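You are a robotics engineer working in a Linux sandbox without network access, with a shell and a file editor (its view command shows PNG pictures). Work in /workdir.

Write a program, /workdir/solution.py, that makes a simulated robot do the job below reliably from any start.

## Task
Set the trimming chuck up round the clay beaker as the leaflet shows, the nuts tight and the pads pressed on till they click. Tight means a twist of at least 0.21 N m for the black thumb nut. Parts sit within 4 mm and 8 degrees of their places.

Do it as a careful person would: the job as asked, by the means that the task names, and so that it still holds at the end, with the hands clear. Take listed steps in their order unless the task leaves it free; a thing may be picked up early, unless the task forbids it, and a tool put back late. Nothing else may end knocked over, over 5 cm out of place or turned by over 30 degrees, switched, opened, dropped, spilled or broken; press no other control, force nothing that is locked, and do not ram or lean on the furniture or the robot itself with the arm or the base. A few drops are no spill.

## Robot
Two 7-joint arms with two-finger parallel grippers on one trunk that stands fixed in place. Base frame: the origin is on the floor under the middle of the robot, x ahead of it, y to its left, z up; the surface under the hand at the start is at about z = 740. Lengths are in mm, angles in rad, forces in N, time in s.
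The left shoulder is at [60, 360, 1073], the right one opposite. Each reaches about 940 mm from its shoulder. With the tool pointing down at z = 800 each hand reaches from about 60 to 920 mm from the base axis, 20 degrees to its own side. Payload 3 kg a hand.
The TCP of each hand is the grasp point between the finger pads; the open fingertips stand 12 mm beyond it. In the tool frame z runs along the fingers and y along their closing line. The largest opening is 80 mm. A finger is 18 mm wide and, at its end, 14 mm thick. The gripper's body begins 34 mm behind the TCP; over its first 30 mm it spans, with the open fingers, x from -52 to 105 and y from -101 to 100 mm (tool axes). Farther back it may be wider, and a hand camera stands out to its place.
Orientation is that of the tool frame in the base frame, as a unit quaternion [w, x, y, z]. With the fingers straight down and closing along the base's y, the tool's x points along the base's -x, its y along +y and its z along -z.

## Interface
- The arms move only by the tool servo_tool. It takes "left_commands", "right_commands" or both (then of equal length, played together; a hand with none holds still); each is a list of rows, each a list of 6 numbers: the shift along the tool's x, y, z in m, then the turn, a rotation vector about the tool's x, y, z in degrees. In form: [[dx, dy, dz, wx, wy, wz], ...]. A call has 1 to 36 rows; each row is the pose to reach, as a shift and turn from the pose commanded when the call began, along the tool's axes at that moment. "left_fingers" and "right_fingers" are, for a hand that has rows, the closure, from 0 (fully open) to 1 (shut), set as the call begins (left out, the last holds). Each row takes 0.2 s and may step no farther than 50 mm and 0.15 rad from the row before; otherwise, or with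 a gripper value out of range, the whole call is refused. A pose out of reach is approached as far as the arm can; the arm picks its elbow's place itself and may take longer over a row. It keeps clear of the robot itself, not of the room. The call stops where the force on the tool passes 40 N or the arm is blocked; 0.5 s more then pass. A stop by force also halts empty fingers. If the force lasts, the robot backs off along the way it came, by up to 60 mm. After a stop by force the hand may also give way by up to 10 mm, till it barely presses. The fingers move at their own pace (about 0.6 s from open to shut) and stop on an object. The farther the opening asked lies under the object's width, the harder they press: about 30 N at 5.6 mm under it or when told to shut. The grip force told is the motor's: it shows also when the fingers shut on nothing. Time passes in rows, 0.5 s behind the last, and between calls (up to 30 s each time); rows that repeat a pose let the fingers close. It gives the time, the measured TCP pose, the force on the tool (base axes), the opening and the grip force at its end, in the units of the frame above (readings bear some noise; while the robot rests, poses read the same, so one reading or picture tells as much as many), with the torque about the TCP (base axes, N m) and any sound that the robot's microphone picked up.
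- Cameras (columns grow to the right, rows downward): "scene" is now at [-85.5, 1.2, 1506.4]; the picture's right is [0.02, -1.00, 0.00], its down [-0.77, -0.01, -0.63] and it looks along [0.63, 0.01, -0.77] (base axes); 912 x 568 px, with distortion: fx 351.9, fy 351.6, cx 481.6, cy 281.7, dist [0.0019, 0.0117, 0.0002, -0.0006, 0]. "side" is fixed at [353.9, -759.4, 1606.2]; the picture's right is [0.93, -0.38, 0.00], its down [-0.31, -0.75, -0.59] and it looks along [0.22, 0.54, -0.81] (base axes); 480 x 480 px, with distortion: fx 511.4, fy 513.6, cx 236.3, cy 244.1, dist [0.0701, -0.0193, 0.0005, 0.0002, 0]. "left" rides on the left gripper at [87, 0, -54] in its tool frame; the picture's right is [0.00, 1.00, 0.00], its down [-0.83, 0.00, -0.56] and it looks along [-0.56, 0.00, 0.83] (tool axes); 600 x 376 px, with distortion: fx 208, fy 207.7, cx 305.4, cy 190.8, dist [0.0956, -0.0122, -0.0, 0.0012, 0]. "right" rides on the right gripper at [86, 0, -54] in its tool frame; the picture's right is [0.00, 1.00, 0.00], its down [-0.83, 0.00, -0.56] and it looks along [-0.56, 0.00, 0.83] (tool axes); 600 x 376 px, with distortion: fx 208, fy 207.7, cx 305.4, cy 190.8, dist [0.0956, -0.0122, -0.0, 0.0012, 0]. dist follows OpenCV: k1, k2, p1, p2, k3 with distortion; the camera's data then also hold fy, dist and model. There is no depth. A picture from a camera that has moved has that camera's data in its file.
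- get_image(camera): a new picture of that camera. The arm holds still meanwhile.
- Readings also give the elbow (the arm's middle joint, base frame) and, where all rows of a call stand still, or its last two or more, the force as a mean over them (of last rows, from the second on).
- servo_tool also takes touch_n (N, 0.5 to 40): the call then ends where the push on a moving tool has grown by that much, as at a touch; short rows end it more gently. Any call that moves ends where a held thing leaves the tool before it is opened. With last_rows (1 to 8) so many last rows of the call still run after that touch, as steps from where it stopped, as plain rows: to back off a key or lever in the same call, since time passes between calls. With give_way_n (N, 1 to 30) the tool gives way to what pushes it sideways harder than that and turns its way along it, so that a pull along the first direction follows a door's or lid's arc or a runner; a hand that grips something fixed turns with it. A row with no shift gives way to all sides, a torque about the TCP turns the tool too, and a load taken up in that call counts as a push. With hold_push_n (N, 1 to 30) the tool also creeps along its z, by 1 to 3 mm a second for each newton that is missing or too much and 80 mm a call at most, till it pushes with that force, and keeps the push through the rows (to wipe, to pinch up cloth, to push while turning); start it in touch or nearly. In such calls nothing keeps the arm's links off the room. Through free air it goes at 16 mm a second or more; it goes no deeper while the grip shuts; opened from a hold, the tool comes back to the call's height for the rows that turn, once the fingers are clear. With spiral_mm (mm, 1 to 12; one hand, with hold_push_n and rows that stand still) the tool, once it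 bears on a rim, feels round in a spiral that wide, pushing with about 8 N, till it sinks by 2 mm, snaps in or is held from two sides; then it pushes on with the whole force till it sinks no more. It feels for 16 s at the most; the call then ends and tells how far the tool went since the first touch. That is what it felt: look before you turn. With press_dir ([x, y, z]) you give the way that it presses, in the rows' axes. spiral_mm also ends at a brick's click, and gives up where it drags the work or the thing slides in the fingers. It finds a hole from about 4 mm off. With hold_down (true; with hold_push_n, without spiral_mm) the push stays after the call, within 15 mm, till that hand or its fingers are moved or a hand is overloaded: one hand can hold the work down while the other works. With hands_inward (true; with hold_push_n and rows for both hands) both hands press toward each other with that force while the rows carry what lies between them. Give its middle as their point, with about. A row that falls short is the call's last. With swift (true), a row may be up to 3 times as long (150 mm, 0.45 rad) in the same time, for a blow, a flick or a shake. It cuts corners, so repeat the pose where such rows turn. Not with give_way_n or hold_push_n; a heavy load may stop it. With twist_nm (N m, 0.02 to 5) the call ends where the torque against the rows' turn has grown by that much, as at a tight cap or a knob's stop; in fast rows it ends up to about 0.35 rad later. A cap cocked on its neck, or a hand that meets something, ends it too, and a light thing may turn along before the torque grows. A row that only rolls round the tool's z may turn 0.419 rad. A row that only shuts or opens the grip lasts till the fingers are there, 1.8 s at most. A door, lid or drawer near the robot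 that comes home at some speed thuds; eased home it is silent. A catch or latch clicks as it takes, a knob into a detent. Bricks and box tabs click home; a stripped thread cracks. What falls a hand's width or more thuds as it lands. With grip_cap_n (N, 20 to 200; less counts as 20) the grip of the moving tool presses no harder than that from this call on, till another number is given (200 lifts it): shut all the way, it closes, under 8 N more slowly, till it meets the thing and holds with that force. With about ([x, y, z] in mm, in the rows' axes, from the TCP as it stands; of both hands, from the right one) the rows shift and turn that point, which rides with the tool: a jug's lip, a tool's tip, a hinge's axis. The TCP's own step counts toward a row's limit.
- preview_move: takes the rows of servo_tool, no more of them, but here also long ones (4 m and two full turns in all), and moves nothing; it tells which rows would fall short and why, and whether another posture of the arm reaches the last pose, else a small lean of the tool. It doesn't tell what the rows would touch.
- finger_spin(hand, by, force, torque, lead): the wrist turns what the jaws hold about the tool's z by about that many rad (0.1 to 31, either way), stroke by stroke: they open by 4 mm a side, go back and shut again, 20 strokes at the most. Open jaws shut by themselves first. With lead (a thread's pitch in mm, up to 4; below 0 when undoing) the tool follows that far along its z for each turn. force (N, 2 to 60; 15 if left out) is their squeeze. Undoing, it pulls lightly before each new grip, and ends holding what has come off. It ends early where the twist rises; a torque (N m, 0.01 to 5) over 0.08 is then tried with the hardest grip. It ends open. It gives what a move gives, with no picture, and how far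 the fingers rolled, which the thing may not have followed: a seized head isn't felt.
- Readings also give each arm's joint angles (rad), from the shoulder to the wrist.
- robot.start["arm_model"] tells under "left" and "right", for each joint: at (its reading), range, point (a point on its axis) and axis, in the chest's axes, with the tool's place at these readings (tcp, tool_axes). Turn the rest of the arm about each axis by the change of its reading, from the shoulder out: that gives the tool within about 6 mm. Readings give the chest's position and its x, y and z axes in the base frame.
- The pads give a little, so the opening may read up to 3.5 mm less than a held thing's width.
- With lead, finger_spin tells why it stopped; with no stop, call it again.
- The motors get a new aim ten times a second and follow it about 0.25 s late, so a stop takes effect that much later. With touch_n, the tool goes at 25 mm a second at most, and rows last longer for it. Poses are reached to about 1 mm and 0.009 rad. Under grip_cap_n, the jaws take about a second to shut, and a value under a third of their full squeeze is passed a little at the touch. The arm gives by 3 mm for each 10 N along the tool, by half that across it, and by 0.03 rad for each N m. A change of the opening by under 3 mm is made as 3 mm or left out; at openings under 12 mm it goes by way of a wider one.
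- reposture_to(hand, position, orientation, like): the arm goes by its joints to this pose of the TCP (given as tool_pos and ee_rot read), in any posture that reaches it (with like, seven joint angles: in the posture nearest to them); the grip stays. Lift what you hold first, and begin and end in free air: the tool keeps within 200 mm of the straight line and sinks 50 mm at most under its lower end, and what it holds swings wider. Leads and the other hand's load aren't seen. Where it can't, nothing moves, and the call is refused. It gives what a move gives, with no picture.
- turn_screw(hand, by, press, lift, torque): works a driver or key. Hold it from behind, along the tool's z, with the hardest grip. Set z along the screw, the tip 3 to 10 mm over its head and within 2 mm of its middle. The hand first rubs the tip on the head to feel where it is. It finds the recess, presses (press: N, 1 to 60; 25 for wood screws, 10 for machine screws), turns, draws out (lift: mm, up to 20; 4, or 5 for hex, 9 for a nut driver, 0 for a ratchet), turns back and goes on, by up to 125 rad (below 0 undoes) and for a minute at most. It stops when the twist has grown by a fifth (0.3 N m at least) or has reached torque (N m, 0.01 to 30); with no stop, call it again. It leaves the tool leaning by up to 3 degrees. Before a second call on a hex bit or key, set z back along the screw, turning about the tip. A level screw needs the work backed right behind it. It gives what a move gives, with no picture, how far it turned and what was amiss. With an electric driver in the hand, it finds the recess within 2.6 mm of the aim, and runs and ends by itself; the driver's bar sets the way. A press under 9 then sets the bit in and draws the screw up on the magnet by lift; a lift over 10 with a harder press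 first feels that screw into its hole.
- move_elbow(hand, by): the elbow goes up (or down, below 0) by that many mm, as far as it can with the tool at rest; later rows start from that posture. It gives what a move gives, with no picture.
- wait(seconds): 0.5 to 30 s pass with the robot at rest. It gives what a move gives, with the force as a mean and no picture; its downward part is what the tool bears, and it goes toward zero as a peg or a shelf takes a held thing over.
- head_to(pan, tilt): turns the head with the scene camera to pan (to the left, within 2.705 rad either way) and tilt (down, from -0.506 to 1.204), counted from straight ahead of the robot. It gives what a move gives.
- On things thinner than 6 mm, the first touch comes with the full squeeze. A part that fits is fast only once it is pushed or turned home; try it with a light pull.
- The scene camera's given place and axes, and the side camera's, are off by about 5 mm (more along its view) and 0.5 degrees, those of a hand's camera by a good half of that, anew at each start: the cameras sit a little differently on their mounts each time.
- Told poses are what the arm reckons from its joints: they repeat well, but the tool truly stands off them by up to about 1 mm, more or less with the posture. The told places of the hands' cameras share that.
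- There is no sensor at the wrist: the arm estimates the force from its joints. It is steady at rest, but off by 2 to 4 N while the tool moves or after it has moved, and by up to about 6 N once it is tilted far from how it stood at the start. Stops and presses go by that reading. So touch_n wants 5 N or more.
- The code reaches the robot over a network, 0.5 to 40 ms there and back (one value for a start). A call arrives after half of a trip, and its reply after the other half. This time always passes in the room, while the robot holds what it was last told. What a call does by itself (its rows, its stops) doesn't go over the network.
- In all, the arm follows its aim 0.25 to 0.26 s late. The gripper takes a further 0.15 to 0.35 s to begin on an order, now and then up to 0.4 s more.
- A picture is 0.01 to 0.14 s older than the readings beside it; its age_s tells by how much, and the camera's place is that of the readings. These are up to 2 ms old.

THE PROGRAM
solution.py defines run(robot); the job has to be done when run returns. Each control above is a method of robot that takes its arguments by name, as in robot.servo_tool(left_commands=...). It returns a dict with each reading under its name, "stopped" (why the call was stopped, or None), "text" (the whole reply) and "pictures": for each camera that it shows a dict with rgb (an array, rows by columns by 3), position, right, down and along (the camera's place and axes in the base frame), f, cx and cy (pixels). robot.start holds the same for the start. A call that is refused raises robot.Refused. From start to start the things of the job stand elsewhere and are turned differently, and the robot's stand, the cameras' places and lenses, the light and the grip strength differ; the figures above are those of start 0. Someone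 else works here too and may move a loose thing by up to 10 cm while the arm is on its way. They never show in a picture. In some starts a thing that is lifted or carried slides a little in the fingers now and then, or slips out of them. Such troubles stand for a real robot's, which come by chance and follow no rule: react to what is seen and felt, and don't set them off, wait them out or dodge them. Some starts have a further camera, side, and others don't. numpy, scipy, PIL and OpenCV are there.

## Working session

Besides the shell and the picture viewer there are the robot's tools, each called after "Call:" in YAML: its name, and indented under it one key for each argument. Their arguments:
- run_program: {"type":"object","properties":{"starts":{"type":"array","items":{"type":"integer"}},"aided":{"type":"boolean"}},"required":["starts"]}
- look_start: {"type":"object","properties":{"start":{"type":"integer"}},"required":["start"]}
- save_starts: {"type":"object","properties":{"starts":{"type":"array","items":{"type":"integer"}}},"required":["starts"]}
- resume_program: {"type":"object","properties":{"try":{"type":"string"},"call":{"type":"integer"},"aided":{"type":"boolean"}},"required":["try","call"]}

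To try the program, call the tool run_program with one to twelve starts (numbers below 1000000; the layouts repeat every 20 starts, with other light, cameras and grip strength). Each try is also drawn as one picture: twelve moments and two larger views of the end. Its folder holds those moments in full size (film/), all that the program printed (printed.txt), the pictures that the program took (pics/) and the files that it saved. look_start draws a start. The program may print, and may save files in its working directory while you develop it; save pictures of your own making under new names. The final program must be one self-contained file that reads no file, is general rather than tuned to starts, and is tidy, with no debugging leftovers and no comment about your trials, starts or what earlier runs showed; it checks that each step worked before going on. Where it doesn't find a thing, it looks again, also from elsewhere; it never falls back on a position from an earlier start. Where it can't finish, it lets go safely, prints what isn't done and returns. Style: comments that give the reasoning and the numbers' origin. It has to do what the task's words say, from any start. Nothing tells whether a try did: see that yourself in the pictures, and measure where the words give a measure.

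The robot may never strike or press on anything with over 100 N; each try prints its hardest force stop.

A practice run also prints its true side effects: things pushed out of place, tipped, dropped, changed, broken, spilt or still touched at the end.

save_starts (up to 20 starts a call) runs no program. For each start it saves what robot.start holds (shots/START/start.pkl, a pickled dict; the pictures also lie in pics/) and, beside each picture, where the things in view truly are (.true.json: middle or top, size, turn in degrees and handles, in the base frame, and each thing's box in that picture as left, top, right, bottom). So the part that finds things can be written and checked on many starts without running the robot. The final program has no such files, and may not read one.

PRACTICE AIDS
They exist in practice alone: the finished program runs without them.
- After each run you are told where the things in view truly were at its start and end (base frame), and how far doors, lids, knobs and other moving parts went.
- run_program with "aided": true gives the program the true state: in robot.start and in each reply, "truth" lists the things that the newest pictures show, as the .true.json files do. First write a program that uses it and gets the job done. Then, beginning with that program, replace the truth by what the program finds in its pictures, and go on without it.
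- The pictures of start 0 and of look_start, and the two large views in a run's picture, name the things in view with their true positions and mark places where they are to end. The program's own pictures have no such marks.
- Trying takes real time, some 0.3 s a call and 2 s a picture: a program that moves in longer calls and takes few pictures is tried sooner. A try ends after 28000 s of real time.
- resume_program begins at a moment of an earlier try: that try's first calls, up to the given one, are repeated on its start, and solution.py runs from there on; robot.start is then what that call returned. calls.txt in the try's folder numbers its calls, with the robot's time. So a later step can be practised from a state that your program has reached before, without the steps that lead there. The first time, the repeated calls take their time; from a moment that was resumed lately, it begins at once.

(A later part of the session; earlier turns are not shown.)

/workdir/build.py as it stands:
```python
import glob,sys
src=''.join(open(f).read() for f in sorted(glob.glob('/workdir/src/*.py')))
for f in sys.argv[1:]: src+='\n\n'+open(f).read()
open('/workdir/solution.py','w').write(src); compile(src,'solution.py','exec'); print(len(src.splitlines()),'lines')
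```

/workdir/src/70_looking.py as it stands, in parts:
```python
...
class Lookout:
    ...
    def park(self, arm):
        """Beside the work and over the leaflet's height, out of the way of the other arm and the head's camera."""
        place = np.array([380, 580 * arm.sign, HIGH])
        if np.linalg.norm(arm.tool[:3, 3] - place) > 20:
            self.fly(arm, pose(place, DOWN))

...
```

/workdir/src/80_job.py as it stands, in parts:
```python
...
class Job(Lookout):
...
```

```bash
cd /workdir && grep -E "post" runs/018_start28/log.txt | grep -E "= |> take|last look" | cut -c1-150; awk '{n=substr($0,1,4)+0; if (n>=396 && n<=414) print}' runs/018_start28/log.txt | cut -c1-150; cat src/30_vision.py
```

```text
 139   = 0.49 post[ 705.4 -169.5  787. ] t0
 145   = 0.54 post[ 705.1 -114.4  787. ] t0
 161   = 0.42 post[ 705.6 -224.3  787. ] t0
 218   = 0.12 post[535.8 452.5 785.7] t13
 248   = 0.43 post[338.1 471.3 745.5] t87
 900  > take right post at [ 705.4 -169.5  787. ] cost 0.7 lean 0 b 0 open 22 to [656.1  74.  782.3]
 906   last look 0.42 post[ 705.  -169.2  787. ] t0
 912    = 0.50 post[ 705.2 -169.3  787. ] t0
 932   = post[657.5  75.2 817.1] t0 0.45@782 0.37@786 0.34@789 0.34@793
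 932  = post[657.5  75.2 817.1] t0
 932  > take right post at [ 705.1 -114.4  787. ] cost 0.7 lean 0 b 0 open 22 to [596.   37.2 782.5]
 937   last look 0.47 post[ 705.1 -114.3  787. ] t0
 956   = post[595.9  38.  817.2] t0 0.57@782 0.47@786 0.46@789 0.42@793
 956  = post[595.9  38.  817.2] t0
 987  > take left post at [338.1 471.3 745.5] cost 4.1 lean 13 b 100 open 22 to [483.   70.9 786.9]
 994   last look 0.26 post[338.  471.9 745.5] t87
1003    = 0.26 post[338.1 471.3 745.5] t87
1032   = 0.27 post[ 392.  -289.7  744.4] t92
1061   = 0.15 post[535.1 453.7 785.4] t24
1089   = 0.25 post[390.  411.  744.8] t88
1110   = 0.10 post[ 720.8 -180.8  756.8] t89
1142    = 0.30 post[389.8 321.4 744.7] t89
1170    = 0.14 post[534.9 454.3 785.6] t22
1200    = 0.26 post[ 392.3 -245.7  745. ] t87
1223    = 0.09 post[ 716.6 -187.8  756.9] t86
 396   . servo l 2 t569 [707.5  74.8 839. ] F [-1.  -2.4 -0.2] Tz-0.11 w48.8 y-0.12 {'left_fingers': 0.39} 
 397   . pic 91 left
 397   chuck plate [ 0.2 -0.3  0.1  0.   0.   0.1] a0.60
 397   = washer[708.3  74.7 802.2] t0 0.73@801 0.31@804 0.28@808 0.32@811
 397  = washer[708.3  74.7 802.2] t0
 397 > move_toward washer@[567.1  -7.3 801. ]
 397  > take right washer at [ 630.5 -193.8  765.7] cost 1.3 lean 0 b 0 open 36 to [567.1  -7.3 801. ]
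 398   . servo l 2 t572 [707.1  74.3 868.5] F [-0.2 -1.6 -0.2] Tz0.00 w48.8 y-0.12  
 399   . servo l 16 t576 [ 378.4  578.  1053. ] F [ 0.3 -2.4 -0.4] Tz-0.01 w48.8 y0.23  
 400   . servo r 13 t580 [ 631.8 -196.1  870.4] F [-1.6 -1.5 -1.8] Tz0.01 w36.6 y74.80 {'right_fingers': 0.55} 
 401   . servo r 4 t582 [ 629.8 -192.4  791.5] F [-1.6 -2.5  1.1] Tz-0.08 w36.6 y75.30  
 402   . servo r 2 t583 [ 629.8 -192.5  791.4] F [-1.6 -2.5  1.2] Tz-0.08 w36.6 y75.30  
 403   . pic 92 right
 403   last look 0.58 washer[ 630.7 -193.6  765.7] t0
 404   . servo r 2 t584 [ 632.  -193.3  787.7] F [-2.5 -1.7  5.1] Tz0.04 w36.6 y74.79  
 405   . servo r 3 t585 [ 633.  -192.9  787.5] F [-3.1 -0.9  2.9] Tz-0.07 w36.6 y74.79 {'touch_n': 9} ["stopped in row 3 (right hand): the force on th
 406   . servo r 1 t585 [ 631.3 -193.1  788.4] F [-2.7 -0.8  4. ] Tz-0.05 w36.6 y74.89 {'right_fingers': 0.55} 
 407   . servo r 3 t586 [ 631.2 -193.7  803.4] F [-3.  -2.1  0.5] Tz-0.11 w36.6 y74.89  
 407   > inspect washer[ 630.7 -193.6  765.7] t0
 408    . servo r 1 t587 [ 631.1 -193.7  813.7] F [-1.9 -1.6  2. ] Tz0.15 w36.6 y74.89  
 409    . servo r 2 t589 [ 630.7 -193.1  823.1] F [-1.1 -1.9  0.6] Tz0.01 w79.8 y60.10 {'right_fingers': 0.0} 
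 410    . servo r 2 t590 [ 630.7 -193.3  823.1] F [-1.1 -1.9  0.7] Tz0.01 w79.8 y60.16  
 411    . pic 93 right
 412    . servo r 12 t592 [ 630.7 -193.6  822.8] F [-1.7 -2.   1. ] Tz0.01 w79.8 y-30.38 {'right_fingers': 0.0} 
 413    . servo r 2 t594 [ 630.9 -194.5  822.9] F [-1.5 -2.   1. ] Tz-0.02 w79.8 y-30.16  
 414    . pic 94 right
 414    = 0.75 washer[ 630.9 -193.8  765.7] t0
 414   !! Mishap('the fingers did not get round the washer')
 414  !! Mishap('the fingers did not get round the washer')
 414 > take_stock
 414 > move_toward washer@[567.1  -7.3 801. ]
 414  > take right washer at [ 630.9 -193.8  765.7] cost 1.3 lean 0 b 0 open 36 to [567.1  -7.3 801. ]


# ----------------------------------------------------------------------------
# Fitting shapes to pictures
# ----------------------------------------------------------------------------

# Edges are sought in brightness and two colour differences. The latter count more,
# because shadows and wood grain hardly show in them.
EDGE_CHANNELS = np.array([[0.3, 0.5, 0.2], [0.9, -0.9, 0.0], [-0.4, -0.4, 0.8]], np.float32)


def told_camera(picture):
    axes = np.column_stack([picture['right'], picture['down'], picture['along']])
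    return pose(picture['position'], Rotation.from_matrix(axes).as_matrix())


def sample(image, uv):
    """The image at sub-pixel places, for any array of places."""
    flat = uv.reshape(-1, 2).astype(np.float32)
    padded = np.resize(flat, (-(-len(flat) // 1024), 1024, 2))
    values = cv2.remap(image, padded, None, cv2.INTER_LINEAR, borderMode=cv2.BORDER_REPLICATE)
    return values.reshape((-1,) + image.shape[2:])[:len(flat)].reshape(uv.shape[:-1] + image.shape[2:])


def hidden(eye, points, bodies, margin=-0.3):
    """Which points, seen from the eye, lie behind one of the bodies, or come within the margin of doing so."""
    result = np.zeros(len(points), bool)
    length = np.linalg.norm(eye - points, axis=1)
    way = (eye - points) / length[:, None]
    for body in bodies:
        along = np.sum((body.middle - points) * way, 1)
        miss = np.linalg.norm(points + along[:, None] * way - body.middle, axis=1)
        reach = body.shape.radius + max(margin, 0)
        ask = np.flatnonzero((miss < reach) & (along > -reach) & ~result)
        if len(ask):
            first = np.maximum(along[ask] - reach, 1.0 + 2 * max(margin, 0))
            last = np.maximum(np.minimum(along[ask] + reach, length[ask]), first)
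            t = np.linspace(first, last, min(int(reach) + 8, 90), axis=1)
            path = points[ask, None] + t[..., None] * way[ask, None]
            result[ask] = body.distance(path, within=max(margin, 0) + 0.1).min(1) < margin
    return result


class View:
    """A picture with its camera; for a hand's camera also the tool's pose and the fingers, which hide things."""

    def __init__(self, picture, tool=None, mount=None, opening=0.0, white=np.ones(3)):
        self.frame = told_camera(picture) if tool is None else tool @ mount
        self.tool, self.opening, self.white, self.tints = tool, opening, white, {}
        self.screens = [] if tool is None else [Body(fingers(round(opening)), tool)]
        self.focal = np.array([picture['f'], picture.get('fy', picture['f'])])
        self.centre = np.array([picture['cx'], picture['cy']])
        self.lens = np.array(picture.get('dist', np.zeros(5)), float)
        self.rgb = np.asarray(picture['rgb'])
        self.size = np.array(self.rgb.shape[1::-1])
        self.channels = cv2.GaussianBlur(self.rgb.astype(np.float32) @ EDGE_CHANNELS.T, (0, 0), 0.6)

    @property
    def eye(self):
        return self.frame[:3, 3]

    def project(self, points):
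        p = to_local(self.frame, points)
        x, y = (p[..., i] / np.maximum(p[..., 2], 1e-3) for i in (0, 1))
        k1, k2, p1, p2, k3 = self.lens
        r2 = np.minimum(x * x + y * y, 4.0)  # the lens's polynomial folds back far outside the picture
        gain = 1 + r2 * (k1 + r2 * (k2 + r2 * k3))
        x, y = np.clip(x, -4, 4), np.clip(y, -4, 4)
        bent = [x * gain + 2 * p1 * x * y + p2 * (r2 + 2 * x * x), y * gain + 2 * p2 * x * y + p1 * (r2 + 2 * y * y)]
        return np.stack(bent, -1) * self.focal + self.centre

    def likeness(self, colour):
        """A picture of how well each pixel fits the colour."""
        key = colour, tuple(self.white)
        if key not in self.tints:
            logs = np.log(cv2.GaussianBlur(self.rgb.astype(np.float32), (0, 0), 0.8) / self.white + 6)
            red, yellow = logs[..., 0] - logs[..., 1], logs[..., 1] - logs[..., 2]
            wood = (np.abs(red - 0.17) < 0.08) & (np.abs(yellow - 0.22) < 0.13)
            light = logs[..., 1] - np.median(logs[..., 1][wood] if wood.mean() > 0.02 else logs[..., 1])
            self.tints[key] = COLOURS[colour](red, yellow, light).astype(np.float32)
        return self.tints[key]

    def cover(self, bodies, grown=0):
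        """A picture that is 1 where these bodies would be seen."""
        mask = np.zeros(self.size[::-1], np.uint8)
        for body in bodies:
            for points in body.shape.hulls:
                points = to_world(body.frame, points)
                points = points[to_local(self.frame, points)[:, 2] > 5]
                if len(points) > 2:
                    cv2.fillConvexPoly(mask, cv2.convexHull(np.round(8 * self.project(points)).astype(np.int32)), 1, shift=3)
        return cv2.dilate(mask, np.ones((2 * grown + 1,) * 2)) if grown else mask

    def contains(self, uv, margin=3):
        return ((uv > margin) & (uv < self.size - 1 - margin)).all(-1)

    def visible_edges(self, body, others=(), coarse=False):
        """Indices of the body's edge samples that this view shows."""
        edges = body.shape.edges(coarse)
        toward = to_local(body.frame, self.eye) - edges[:, :3]
        first, second = (np.sum(toward * edges[:, i:i + 3], 1) > 0 for i in (6, 9))
        index = np.flatnonzero(np.where(edges[:, 12] == CREASE, first | second, first ^ second))
        points = to_world(body.frame, edges[index, :3])
        keep = self.contains(self.project(points))
        keep[keep] = ~hidden(self.eye, points[keep], [body])
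        keep[keep] = ~hidden(self.eye, points[keep], [*others, *self.screens], margin=0.7)
        return index[keep]

    def edge_marks(self, frame, edges, reach):
        """Looks across each edge sample for the picture's edge, about `reach` pixels either way.

        Gives the sample's place, the pixels that it crosses per mm of motion (a vector),
        the pixels to go, and how clear that edge is, from 0 to 1.
        """
        points = to_world(frame, edges[:, :3])
        uv = self.project(points)
        slopes = np.stack([self.project(points + 0.1 * axis) - uv for axis in (X, Y, Z)], -1) / 0.1
        tangent = unit(np.einsum('nij,nj->ni', slopes, edges[:, 3:6] @ frame[:3, :3].T))
        normal = tangent[:, ::-1] * (1, -1)
        count = int(np.ceil(4 * reach)) + 3
        offsets = np.arange(-count, count + 1) * 0.5
        line = uv[:, None] + offsets[:, None] * normal[:, None]
        profile = sum(sample(self.channels, line + side * tangent[:, None]) for side in (-1, 0, 1)) / 3
        # A step counts relative to the brightness round it, so shaded edges weigh as lit ones do.
        step = np.linalg.norm(profile[:, 2:] - profile[:, :-2], axis=2) / (profile[..., 0].mean(1)[:, None] + 25)
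        peak = (step[:, 1:-1] >= step[:, 2:]) & (step[:, 1:-1] > step[:, :-2])
        merit = peak * np.sqrt(step[:, 1:-1]) * np.exp(-0.5 * (offsets[2:-2] / reach) ** 2)
        best, rows = merit.argmax(1), np.arange(len(points))
        before, top, after = (step[rows, best + i] for i in range(3))
        offset = offsets[best + 2] + 0.25 * np.clip((after - before) / np.maximum(2 * top - before - after, 1e-6), -1, 1)
        clarity = peak[rows, best] * top ** 2 / (top ** 2 + 0.05 ** 2)
        return points, np.einsum('ni,nij->nj', normal, slopes), offset, clarity


def motion_rows(points, gain, origin):
    """Pixels crossed per mm of shift along, and per degree of turn about, the base axes at the origin."""
    return np.column_stack([gain, np.radians(np.cross(points - origin, gain))])


def moved(frame, motion, origin):
    rotation = turn(motion[3:])
    return pose(origin + motion[:3] + rotation @ (frame[:3, 3] - origin), rotation @ frame[:3, :3])


def robust_solve(rows, offsets, clarity, reach, stiffness, strain):
    """Least squares in which stray edges fade out and springs hold the motion near -strain."""
    motion = np.zeros(rows.shape[1])
    for scale in (1.0, 0.7, 0.5, 0.4):
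        # Neighbouring samples err together, so each counts as a measure of only 1.2 pixels' worth.
        weights = clarity / (1 + ((offsets - rows @ motion) / (scale * reach)) ** 2) ** 2 / 1.2 ** 2
        weighted = rows.T * weights
        motion = np.linalg.solve(weighted @ rows + stiffness, weighted @ offsets - stiffness @ strain)
    return motion, weighted @ rows + stiffness


def springs(shift, rotation, axes=np.eye(3)):
    """Stiffness of a belief that is good to so many mm along, and degrees about, these axes."""
    result = np.zeros((6, 6))
    for block, spread in ((slice(0, 3), shift), (slice(3, 6), rotation)):
        result[block, block] = axes / np.broadcast_to(spread, 3) ** 2 @ axes.T
    return result


def strain_of(frame, rest, middle):
    """How far a body has shifted and turned from its pose of rest, at its middle."""
    return np.r_[to_world(frame, middle) - to_world(rest, middle), turn_vector(frame[:3, :3] @ rest[:3, :3].T)]


def fit(body, views, stiffness, others=(), reaches=(3, 2, 1.3, 1), coarse=False, rest=None):
    """The body, moved till its edges lie on those of the pictures. Springs tie it to where it was."""
    rest = body.frame if rest is None else rest
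    body, edges = Body(body.shape, body.frame, body.kind), body.shape.edges(coarse)
    for reach in reaches:
        marks = [view.edge_marks(body.frame, edges[index], reach)
                 for view in views if len(index := view.visible_edges(body, others, coarse))]
        if not marks:
            break
        points, gain, offsets, clarity = (np.concatenate(column) for column in zip(*marks))
        motion, _ = robust_solve(motion_rows(points, gain, body.middle), offsets, clarity, reach, stiffness,
                                 strain_of(body.frame, rest, body.shape.middle))
        body.frame = moved(body.frame, motion, body.middle)
    return body


def agreement(body, views, others=(), coarse=False, slack=0.7):
    """The share of the body's visible edges that the pictures bear out, to about `slack` pixels."""
    edges = body.shape.edges(coarse)
    marks = [view.edge_marks(body.frame, edges[index], 2 * slack)[2:]
             for view in views if len(index := view.visible_edges(body, others, coarse))]
    if not marks:
        return 0.0
    offsets, clarity = (np.concatenate(column) for column in zip(*marks))
    return np.sum(clarity * np.exp(-0.5 * (offsets / slack) ** 2)) / (len(offsets) + 5)


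def calibrate(views, mount, plate):
    """The true mount of a hand camera and the plate's pose, from views of the plate and the fingers.

    The fingers tie the camera to the tool; the plate, seen from several sides, fixes its turn.
    """
    told, first = mount, pose((*plate.frame[:2, 3], PLATE_TOP), turn(Z, heading(plate.frame[:3, 0])))
    stiffness = linalg.block_diag(springs(3, 0.25), springs((8, 8, 0.07), (0.03, 0.03, 3)))
    plate, edges = Body(PLATE, first), PLATE.edges()

    def camera_rows(view, points, gain):
        rows = -motion_rows(points, gain, view.eye)
        return (rows.reshape(-1, 3) @ view.tool[:3, :3]).reshape(-1, 6)

    def finger_match(shift):
        total = 0
        for view in views:
            view.frame = view.tool @ mount
            _, _, offsets, clarity = view.edge_marks(view.tool @ pose(-shift), finger_edges(view.opening), 1.5)
            total += np.sum(clarity * np.exp(-0.5 * (offsets / 1.2) ** 2))
        return total

    for stage, reach in enumerate((9, 7, 5, 4, 3, 2, 2, 1.5, 1.2, 1, 1)):
        if stage == 5:
            # The fingers' lines lie close together, so first try shifts across the line of sight.
            trials = [mount[:3, :3] @ (a, b, 0) for a in np.arange(-4, 4.1) for b in np.arange(-6, 6.1)]
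            mount = shifted(mount, max(trials, key=finger_match))
        rows, offsets, clarity = [], [], []
        for view in views:
            view.frame = view.tool @ mount
            points, gain, offset, clear = view.edge_marks(plate.frame, edges[view.visible_edges(plate)], reach)
            rows.append(np.hstack([camera_rows(view, points, gain), motion_rows(points, gain, plate.frame[:3, 3])]))
            offsets.append(offset)
            clarity.append(clear)
            if stage >= 5:
                points, gain, offset, clear = view.edge_marks(view.tool, finger_edges(view.opening), reach)
                rows.append(np.hstack([camera_rows(view, points, gain), np.zeros((len(points), 6))]))
                offsets.append(offset)
                clarity.append(3 * clear)
        strain = np.r_[strain_of(mount, told, np.zeros(3)), strain_of(plate.frame, first, np.zeros(3))]
        motion, _ = robust_solve(np.vstack(rows), np.concatenate(offsets), np.concatenate(clarity), reach, stiffness, strain)
        mount = moved(mount, motion[:6], mount[:3, 3])
        plate.frame = moved(plate.frame, motion[6:], plate.frame[:3, 3])
    for view in views:
        view.frame = view.tool @ mount
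    return mount, plate
```

```bash
cd /workdir && ls runs/018_start23/film | head -30; grep -E "> (take|tighten|put) " runs/018_start23/log.txt | awk '{n=substr($0,1,4)+0; if (n>=240 && n<=700) print}' | cut -c1-130; python - <<'E'
import cv2,glob,numpy as np
fs=sorted(glob.glob('runs/018_start23/film/*'))
print(fs)
E
```

```text
00_0s.png
01_51s.png
02_106s.png
03_173s.png
04_271s.png
05_418s.png
06_699s.png
07_861s.png
08_1072s.png
09_1324s.png
10_1630s.png
11_1955s.png
 249  > take left jaw at [736.9 273.6 760.8] cost 1.5 lean 0 b 0 open 40 to [737.1  24.8 781.8]
 259  > put left jaw@[737.1  24.8 781.8] 
 276  > take left jaw at [790.9 236.5 760.8] cost 1.2 lean 0 b 0 open 40 to [629.1  87.3 782.4]
 286  > put left jaw@[629.1  87.3 782.4] 
 301  > take left jaw at [665.5 427.6 748.8] cost 3.5 lean 0 b 0 open 34 to [629.7 -37.7 782.4]
 311  > put left jaw@[629.7 -37.7 782.4] 
 326  > take right washer at [ 679.5 -195.6  765.7] cost 2.6 lean 10 b 10 open 36 to [759.5  24.6 800.7]
 338  > put right washer@[759.5  24.6 800.7] 
 354  > take right washer at [ 679.7 -245.5  765.7] cost 1.9 lean 0 b 0 open 36 to [617.7 106.7 799.3]
 364  > put right washer@[617.7 106.7 799.3] 
 379  > take right washer at [ 679.5 -145.4  765.7] cost 1.5 lean 0 b 0 open 36 to [618.  -57.3 799.9]
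 389  > put right washer@[618.  -57.3 799.9] 
 404  > take left thumb nut at [515.1  53.  760.4] cost 2.2 lean 0 b 0 open 41 to [759.2  25.1 810.2]
 416  > put left thumb nut@[759.2  25.1 810.2] 
 431 > tighten thumb nut[759.3  25.  819.8] t0 thumb nut@[759.6  25.2 810.9]
 528  > take right thumb nut at [ 608.3 -294.3  760.3] cost 2.0 lean 0 b 0 open 35 to [618.6 106.9 811.3]
 540  > put right thumb nut@[618.6 106.9 811.3] 
 554 > tighten thumb nut[618.5 106.1 819.3] t1 thumb nut@[618.2 106.4 810.7]
 654  > take right thumb nut at [ 717.6 -294.4  760.3] cost 1.8 lean 5 b 5 open 35 to [619.1 -57.8 811.1]
['runs/018_start23/film/00_0s.png', 'runs/018_start23/film/01_51s.png', 'runs/018_start23/film/02_106s.png', 'runs/018_start23/film/03_173s.png', 'runs/018_start23/film/04_271s.png', 'runs/018_start23/film/05_418s.png', 'runs/018_start23/film/06_699s.png', 'runs/018_start23/film/07_861s.png', 'runs/018_start23/film/08_1072s.png', 'runs/018_start23/film/09_1324s.png', 'runs/018_start23/film/10_1630s.png', 'runs/018_start23/film/11_1955s.png']
```

```bash
cd /workdir && python - <<'E'
import cv2,numpy as np
ims=[cv2.imread(f'runs/018_start23/film/{n}.png') for n in ('05_418s','06_699s','07_861s','08_1072s')]
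print(ims[0].shape)
h,w=ims[0].shape[:2]
ims=[cv2.resize(i[int(.1*h):int(.75*h),int(.1*w):int(.65*w)],(600,440)) for i in ims]
cv2.imwrite('tmp/a.png',np.vstack([np.hstack(ims[:2]),np.hstack(ims[2:])]))
E
awk '{n=substr($0,1,4)+0; if (n>=554 && n<=597) print}' runs/018_start23/log.txt | grep -v "w39\.. y10\|grip_cap" | cut -c1-110 | head -30
```

```text
(400, 640, 3)
 554   . pic 93 right
 554   chuck plate [ 0.2  0.3  0.  -0.  -0.   0. ] a0.63
 554   = thumb nut[618.5 106.1 819.3] t1 0.73@811 0.66@812 0.27@818 0.25@821
 554  = thumb nut[618.5 106.1 819.3] t1
 554 > tighten thumb nut[618.5 106.1 819.3] t1 thumb nut@[618.2 106.4 810.7]
 555  . servo r 1 t915 [617.8 107.3 872.2] F [-0.2  0.3 -1. ] Tz-0.16 w54.2 y-44.92  
 556  . servo r 18 t919 [ 400.1 -548.5 1040.7] F [-0.5  0.9 -0.7] Tz-0.10 w54.2 y-2.41  
 557  . servo r 1 t921 [ 381.2 -579.5 1049.8] F [ 0.  -0.1 -1.3] Tz-0.11 w54.2 y-0.00  
 558  . servo l 14 t925 [618.3 106.2 874. ] F [ 0.3 -0.7  0.7] Tz-0.01 w38.6 y10.33 {'left_fingers': 0.51} 
 559  . servo l 2 t926 [617.9 106.6 851.7] F [-0.7  0.5  2.2] Tz-0.01 w38.6 y10.78  
 560  . servo l 1 t927 [617.9 106.6 850.8] F [-0.4 -0.2  2.4] Tz0.00 w38.6 y10.78  
 561  . pic 94 left
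 561  chuck plate [ 0.5  0.2  0.1 -0.  -0.   0.7] a0.65
 562  . servo l 6 t929 [617.9 106.1 821.9] F [-1.2  0.2  1.7] Tz-0.04 w38.6 y10.33 {'touch_n': 9} 
 563  . servo l 2 t930 [618.1 105.6 821.9] F [-0.2  0.4  2.2] Tz-0.06 w38.6 y10.67  
 565  . servo l 20 t936 [619.5 106.8 821.2] F [3.3 3.6 2.8] Tz-0.06 w29.5 y-149.15 {'twist_nm': 0.3} 
 566  . servo l 1 t937 [619.5 106.7 821.2] F [-0.2 -0.8  2.1] Tz-0.07 w39.6 y-149.40 {'left_fingers': 0.51} 
 570  . servo l 20 t949 [619.8 107.  821.4] F [3.5 1.2 2.2] Tz-0.12 w29.3 y-149.40 {'twist_nm': 0.3} 
 571  . servo l 1 t950 [619.8 107.  821.3] F [-1.4  0.3  1.4] Tz-0.11 w39.3 y-149.51 {'left_fingers': 0.51} 
 575  . servo l 20 t963 [619.7 106.9 820.6] F [4.7 2.4 0.7] Tz-0.01 w29.0 y-149.51 {'twist_nm': 0.3} 
 576  . servo l 1 t964 [619.7 106.7 820.6] F [-1.  -0.1  0.6] Tz-0.03 w39.1 y-149.51 {'left_fingers': 0.51} 
 580  . servo l 20 t976 [619.6 107.  820.9] F [5.  2.1 1.4] Tz-0.13 w29.8 y-149.40 {'twist_nm': 0.3} 
 581  . servo l 1 t978 [619.6 107.  820.8] F [-0.5  0.8  1.4] Tz-0.13 w38.8 y-149.40 {'left_fingers': 0.51} 
 582  . servo l 20 t982 [615.8 104.8 822. ] F [ 1.1 -0.3  0.9] Tz0.04 w38.8 y10.55  
 583  . servo l 2 t983 [617.5 106.5 821.4] F [-1.1  0.   0.3] Tz0.06 w38.8 y10.44  
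 585  . servo l 20 t988 [619.5 106.9 821. ] F [1.2 2.4 1.4] Tz-0.08 w27.2 y-149.26 {'twist_nm': 0.3} 
 586  . servo l 1 t990 [618.5 106.4 820.9] F [-1.4  0.3  1.7] Tz-0.06 w39.2 y-149.26 {'left_fingers': 0.51} 
 590  . servo l 20 t1001 [619.3 106.7 821.1] F [1.7 1.4 1.3] Tz0.05 w29.3 y-149.51 {'twist_nm': 0.3} 
 591  . servo l 1 t1002 [618.1 106.6 820.9] F [-0.1  0.8  1.8] Tz-0.01 w39.3 y-149.51 {'left_fingers': 0.51} 
 592  . servo l 21 t1006 [618.2 106.1 821.6] F [-0.7  0.8  1.2] Tz-0.19 w39.3 y11.02  
```

View /workdir/tmp/a.png

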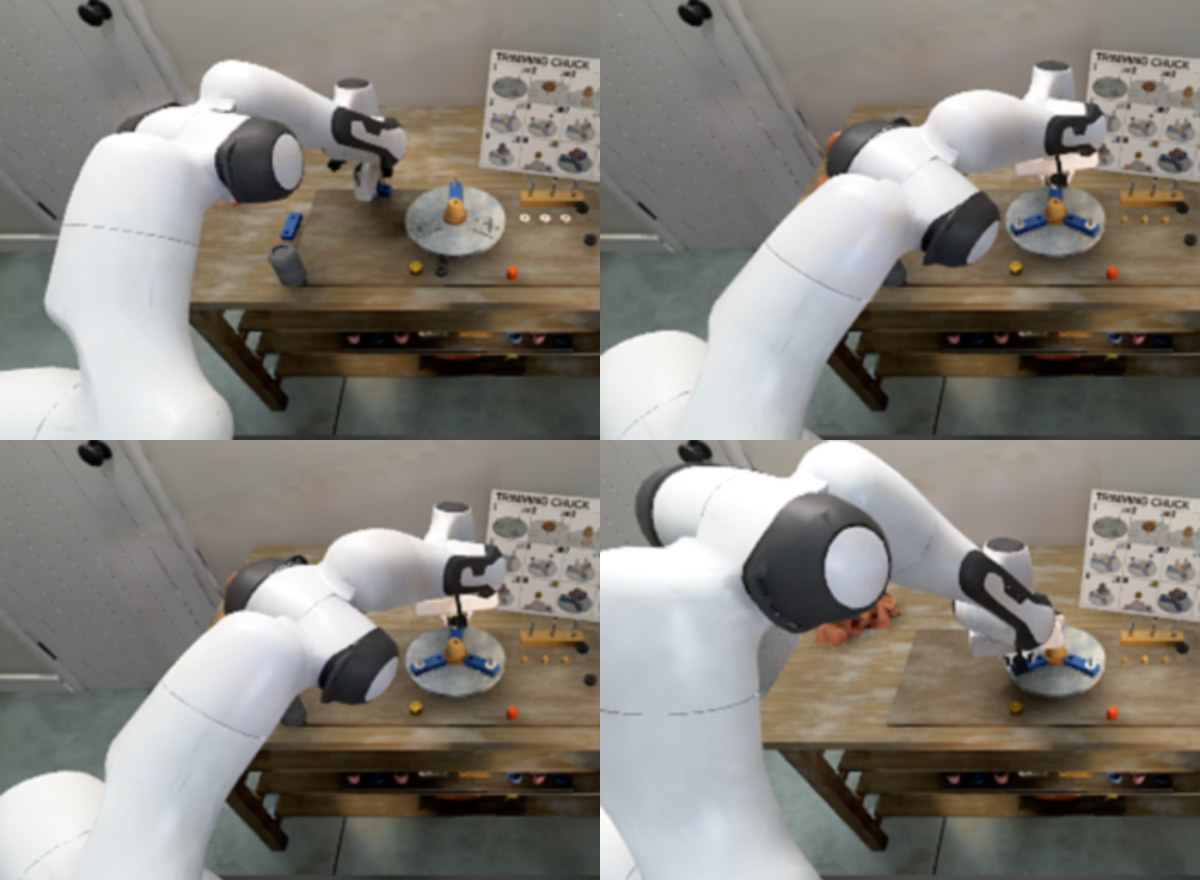

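```bash
cd /workdir && cat > tmp/e6.py <<'E'


def run(robot):
    job=Job(robot)
    for a in job.arms: job.park(a)
    for i in range(12):
        r=robot.get_image(camera='scene')
        b=[t for t in r['truth'] if 'beaker' in str(t.get('name',t))]
        print(r['t'],[(t['centre'],t.get('tilt'),t.get('yaw',t.get('turn'))) for t in b],flush=True)
        for _ in range(4):
            x=robot.wait(seconds=30)
            if 'heard' in x['text']: print(x['t'],[l for l in x['text'].splitlines() if 'heard' in l])
E
python build.py tmp/e6.py
```

```text
1803 lines
```

Call:
run_program:
  starts: [23]
  aided: true

```text
start 23: the program crashed; ended at 6 s after 3 calls; force stops 0; side effects: none; picture: runs/019_start23/film.png
truly, at the start (base frame, mm): chuck plate middle [665.0, 25.0, 789.0], turned -90.0 degrees; chuck jaw middle [791.0, 237.0, 761.0], turned 84.0 degrees; nylon washer middle [680.0, -145.0, 766.0], turned -90.0 degrees; steel chuck post middle [755.0, -165.0, 787.0], turned -90.0 degrees; chuck jaw middle [737.0, 274.0, 761.0], turned 97.0 degrees; nylon washer middle [680.0, -195.0, 766.0], turned -90.0 degrees; steel chuck post middle [755.0, -220.0, 787.0], turned -90.0 degrees; chuck jaw middle [666.0, 428.0, 749.0], turned -2.0 degrees; nylon washer middle [680.0, -245.0, 766.0], turned -90.0 degrees; steel chuck post middle [755.0, -275.0, 787.0], turned -90.0 degrees; cork mat middle [474.0, 215.0, 755.0], turned 0.0 degrees; wooden centring cone middle [516.0, 302.0, 771.0], turned 123.0 degrees; upturned clay beaker middle [504.0, 380.0, 796.0], turned 177.0 degrees; brass trimming spinner middle [520.0, 110.0, 762.0], turned -90.0 degrees; black thumb nut middle [515.0, 53.0, 760.0], turned 3.0 degrees;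 rubber pad middle [506.0, -103.0, 765.0], turned 13.0 degrees
truly, at the end (base frame, mm): chuck plate middle [665.0, 25.0, 789.0], turned -90.0 degrees; chuck jaw middle [791.0, 237.0, 761.0], turned 84.0 degrees; nylon washer middle [680.0, -145.0, 766.0], turned -90.0 degrees; steel chuck post middle [755.0, -165.0, 787.0], turned -90.0 degrees; chuck jaw middle [737.0, 274.0, 761.0], turned 97.0 degrees; nylon washer middle [680.0, -195.0, 766.0], turned -90.0 degrees; steel chuck post middle [755.0, -220.0, 787.0], turned -90.0 degrees; chuck jaw middle [666.0, 428.0, 749.0], turned -2.0 degrees; nylon washer middle [680.0, -245.0, 766.0], turned -90.0 degrees; steel chuck post middle [755.0, -275.0, 787.0], turned -90.0 degrees; cork mat middle [474.0, 215.0, 755.0], turned 0.0 degrees; wooden centring cone middle [516.0, 302.0, 771.0], turned 123.0 degrees; upturned clay beaker middle [504.0, 380.0, 796.0], turned 177.0 degrees; brass trimming spinner middle [520.0, 110.0, 762.0], turned -90.0 degrees; black thumb nut middle [515.0, 53.0, 760.0], turned 3.0 degrees; rubber pad middle [506.0, -103.0, 765.0], turned 13.0 degrees
Traceback (most recent call last):
  File "solution.py", line 1800, in run
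    print(r['t'],[(t['centre'],t.get('tilt'),t.get('yaw',t.get('turn'))) for t in b],flush=True)
          ~^^^^^
KeyError: 't'
```

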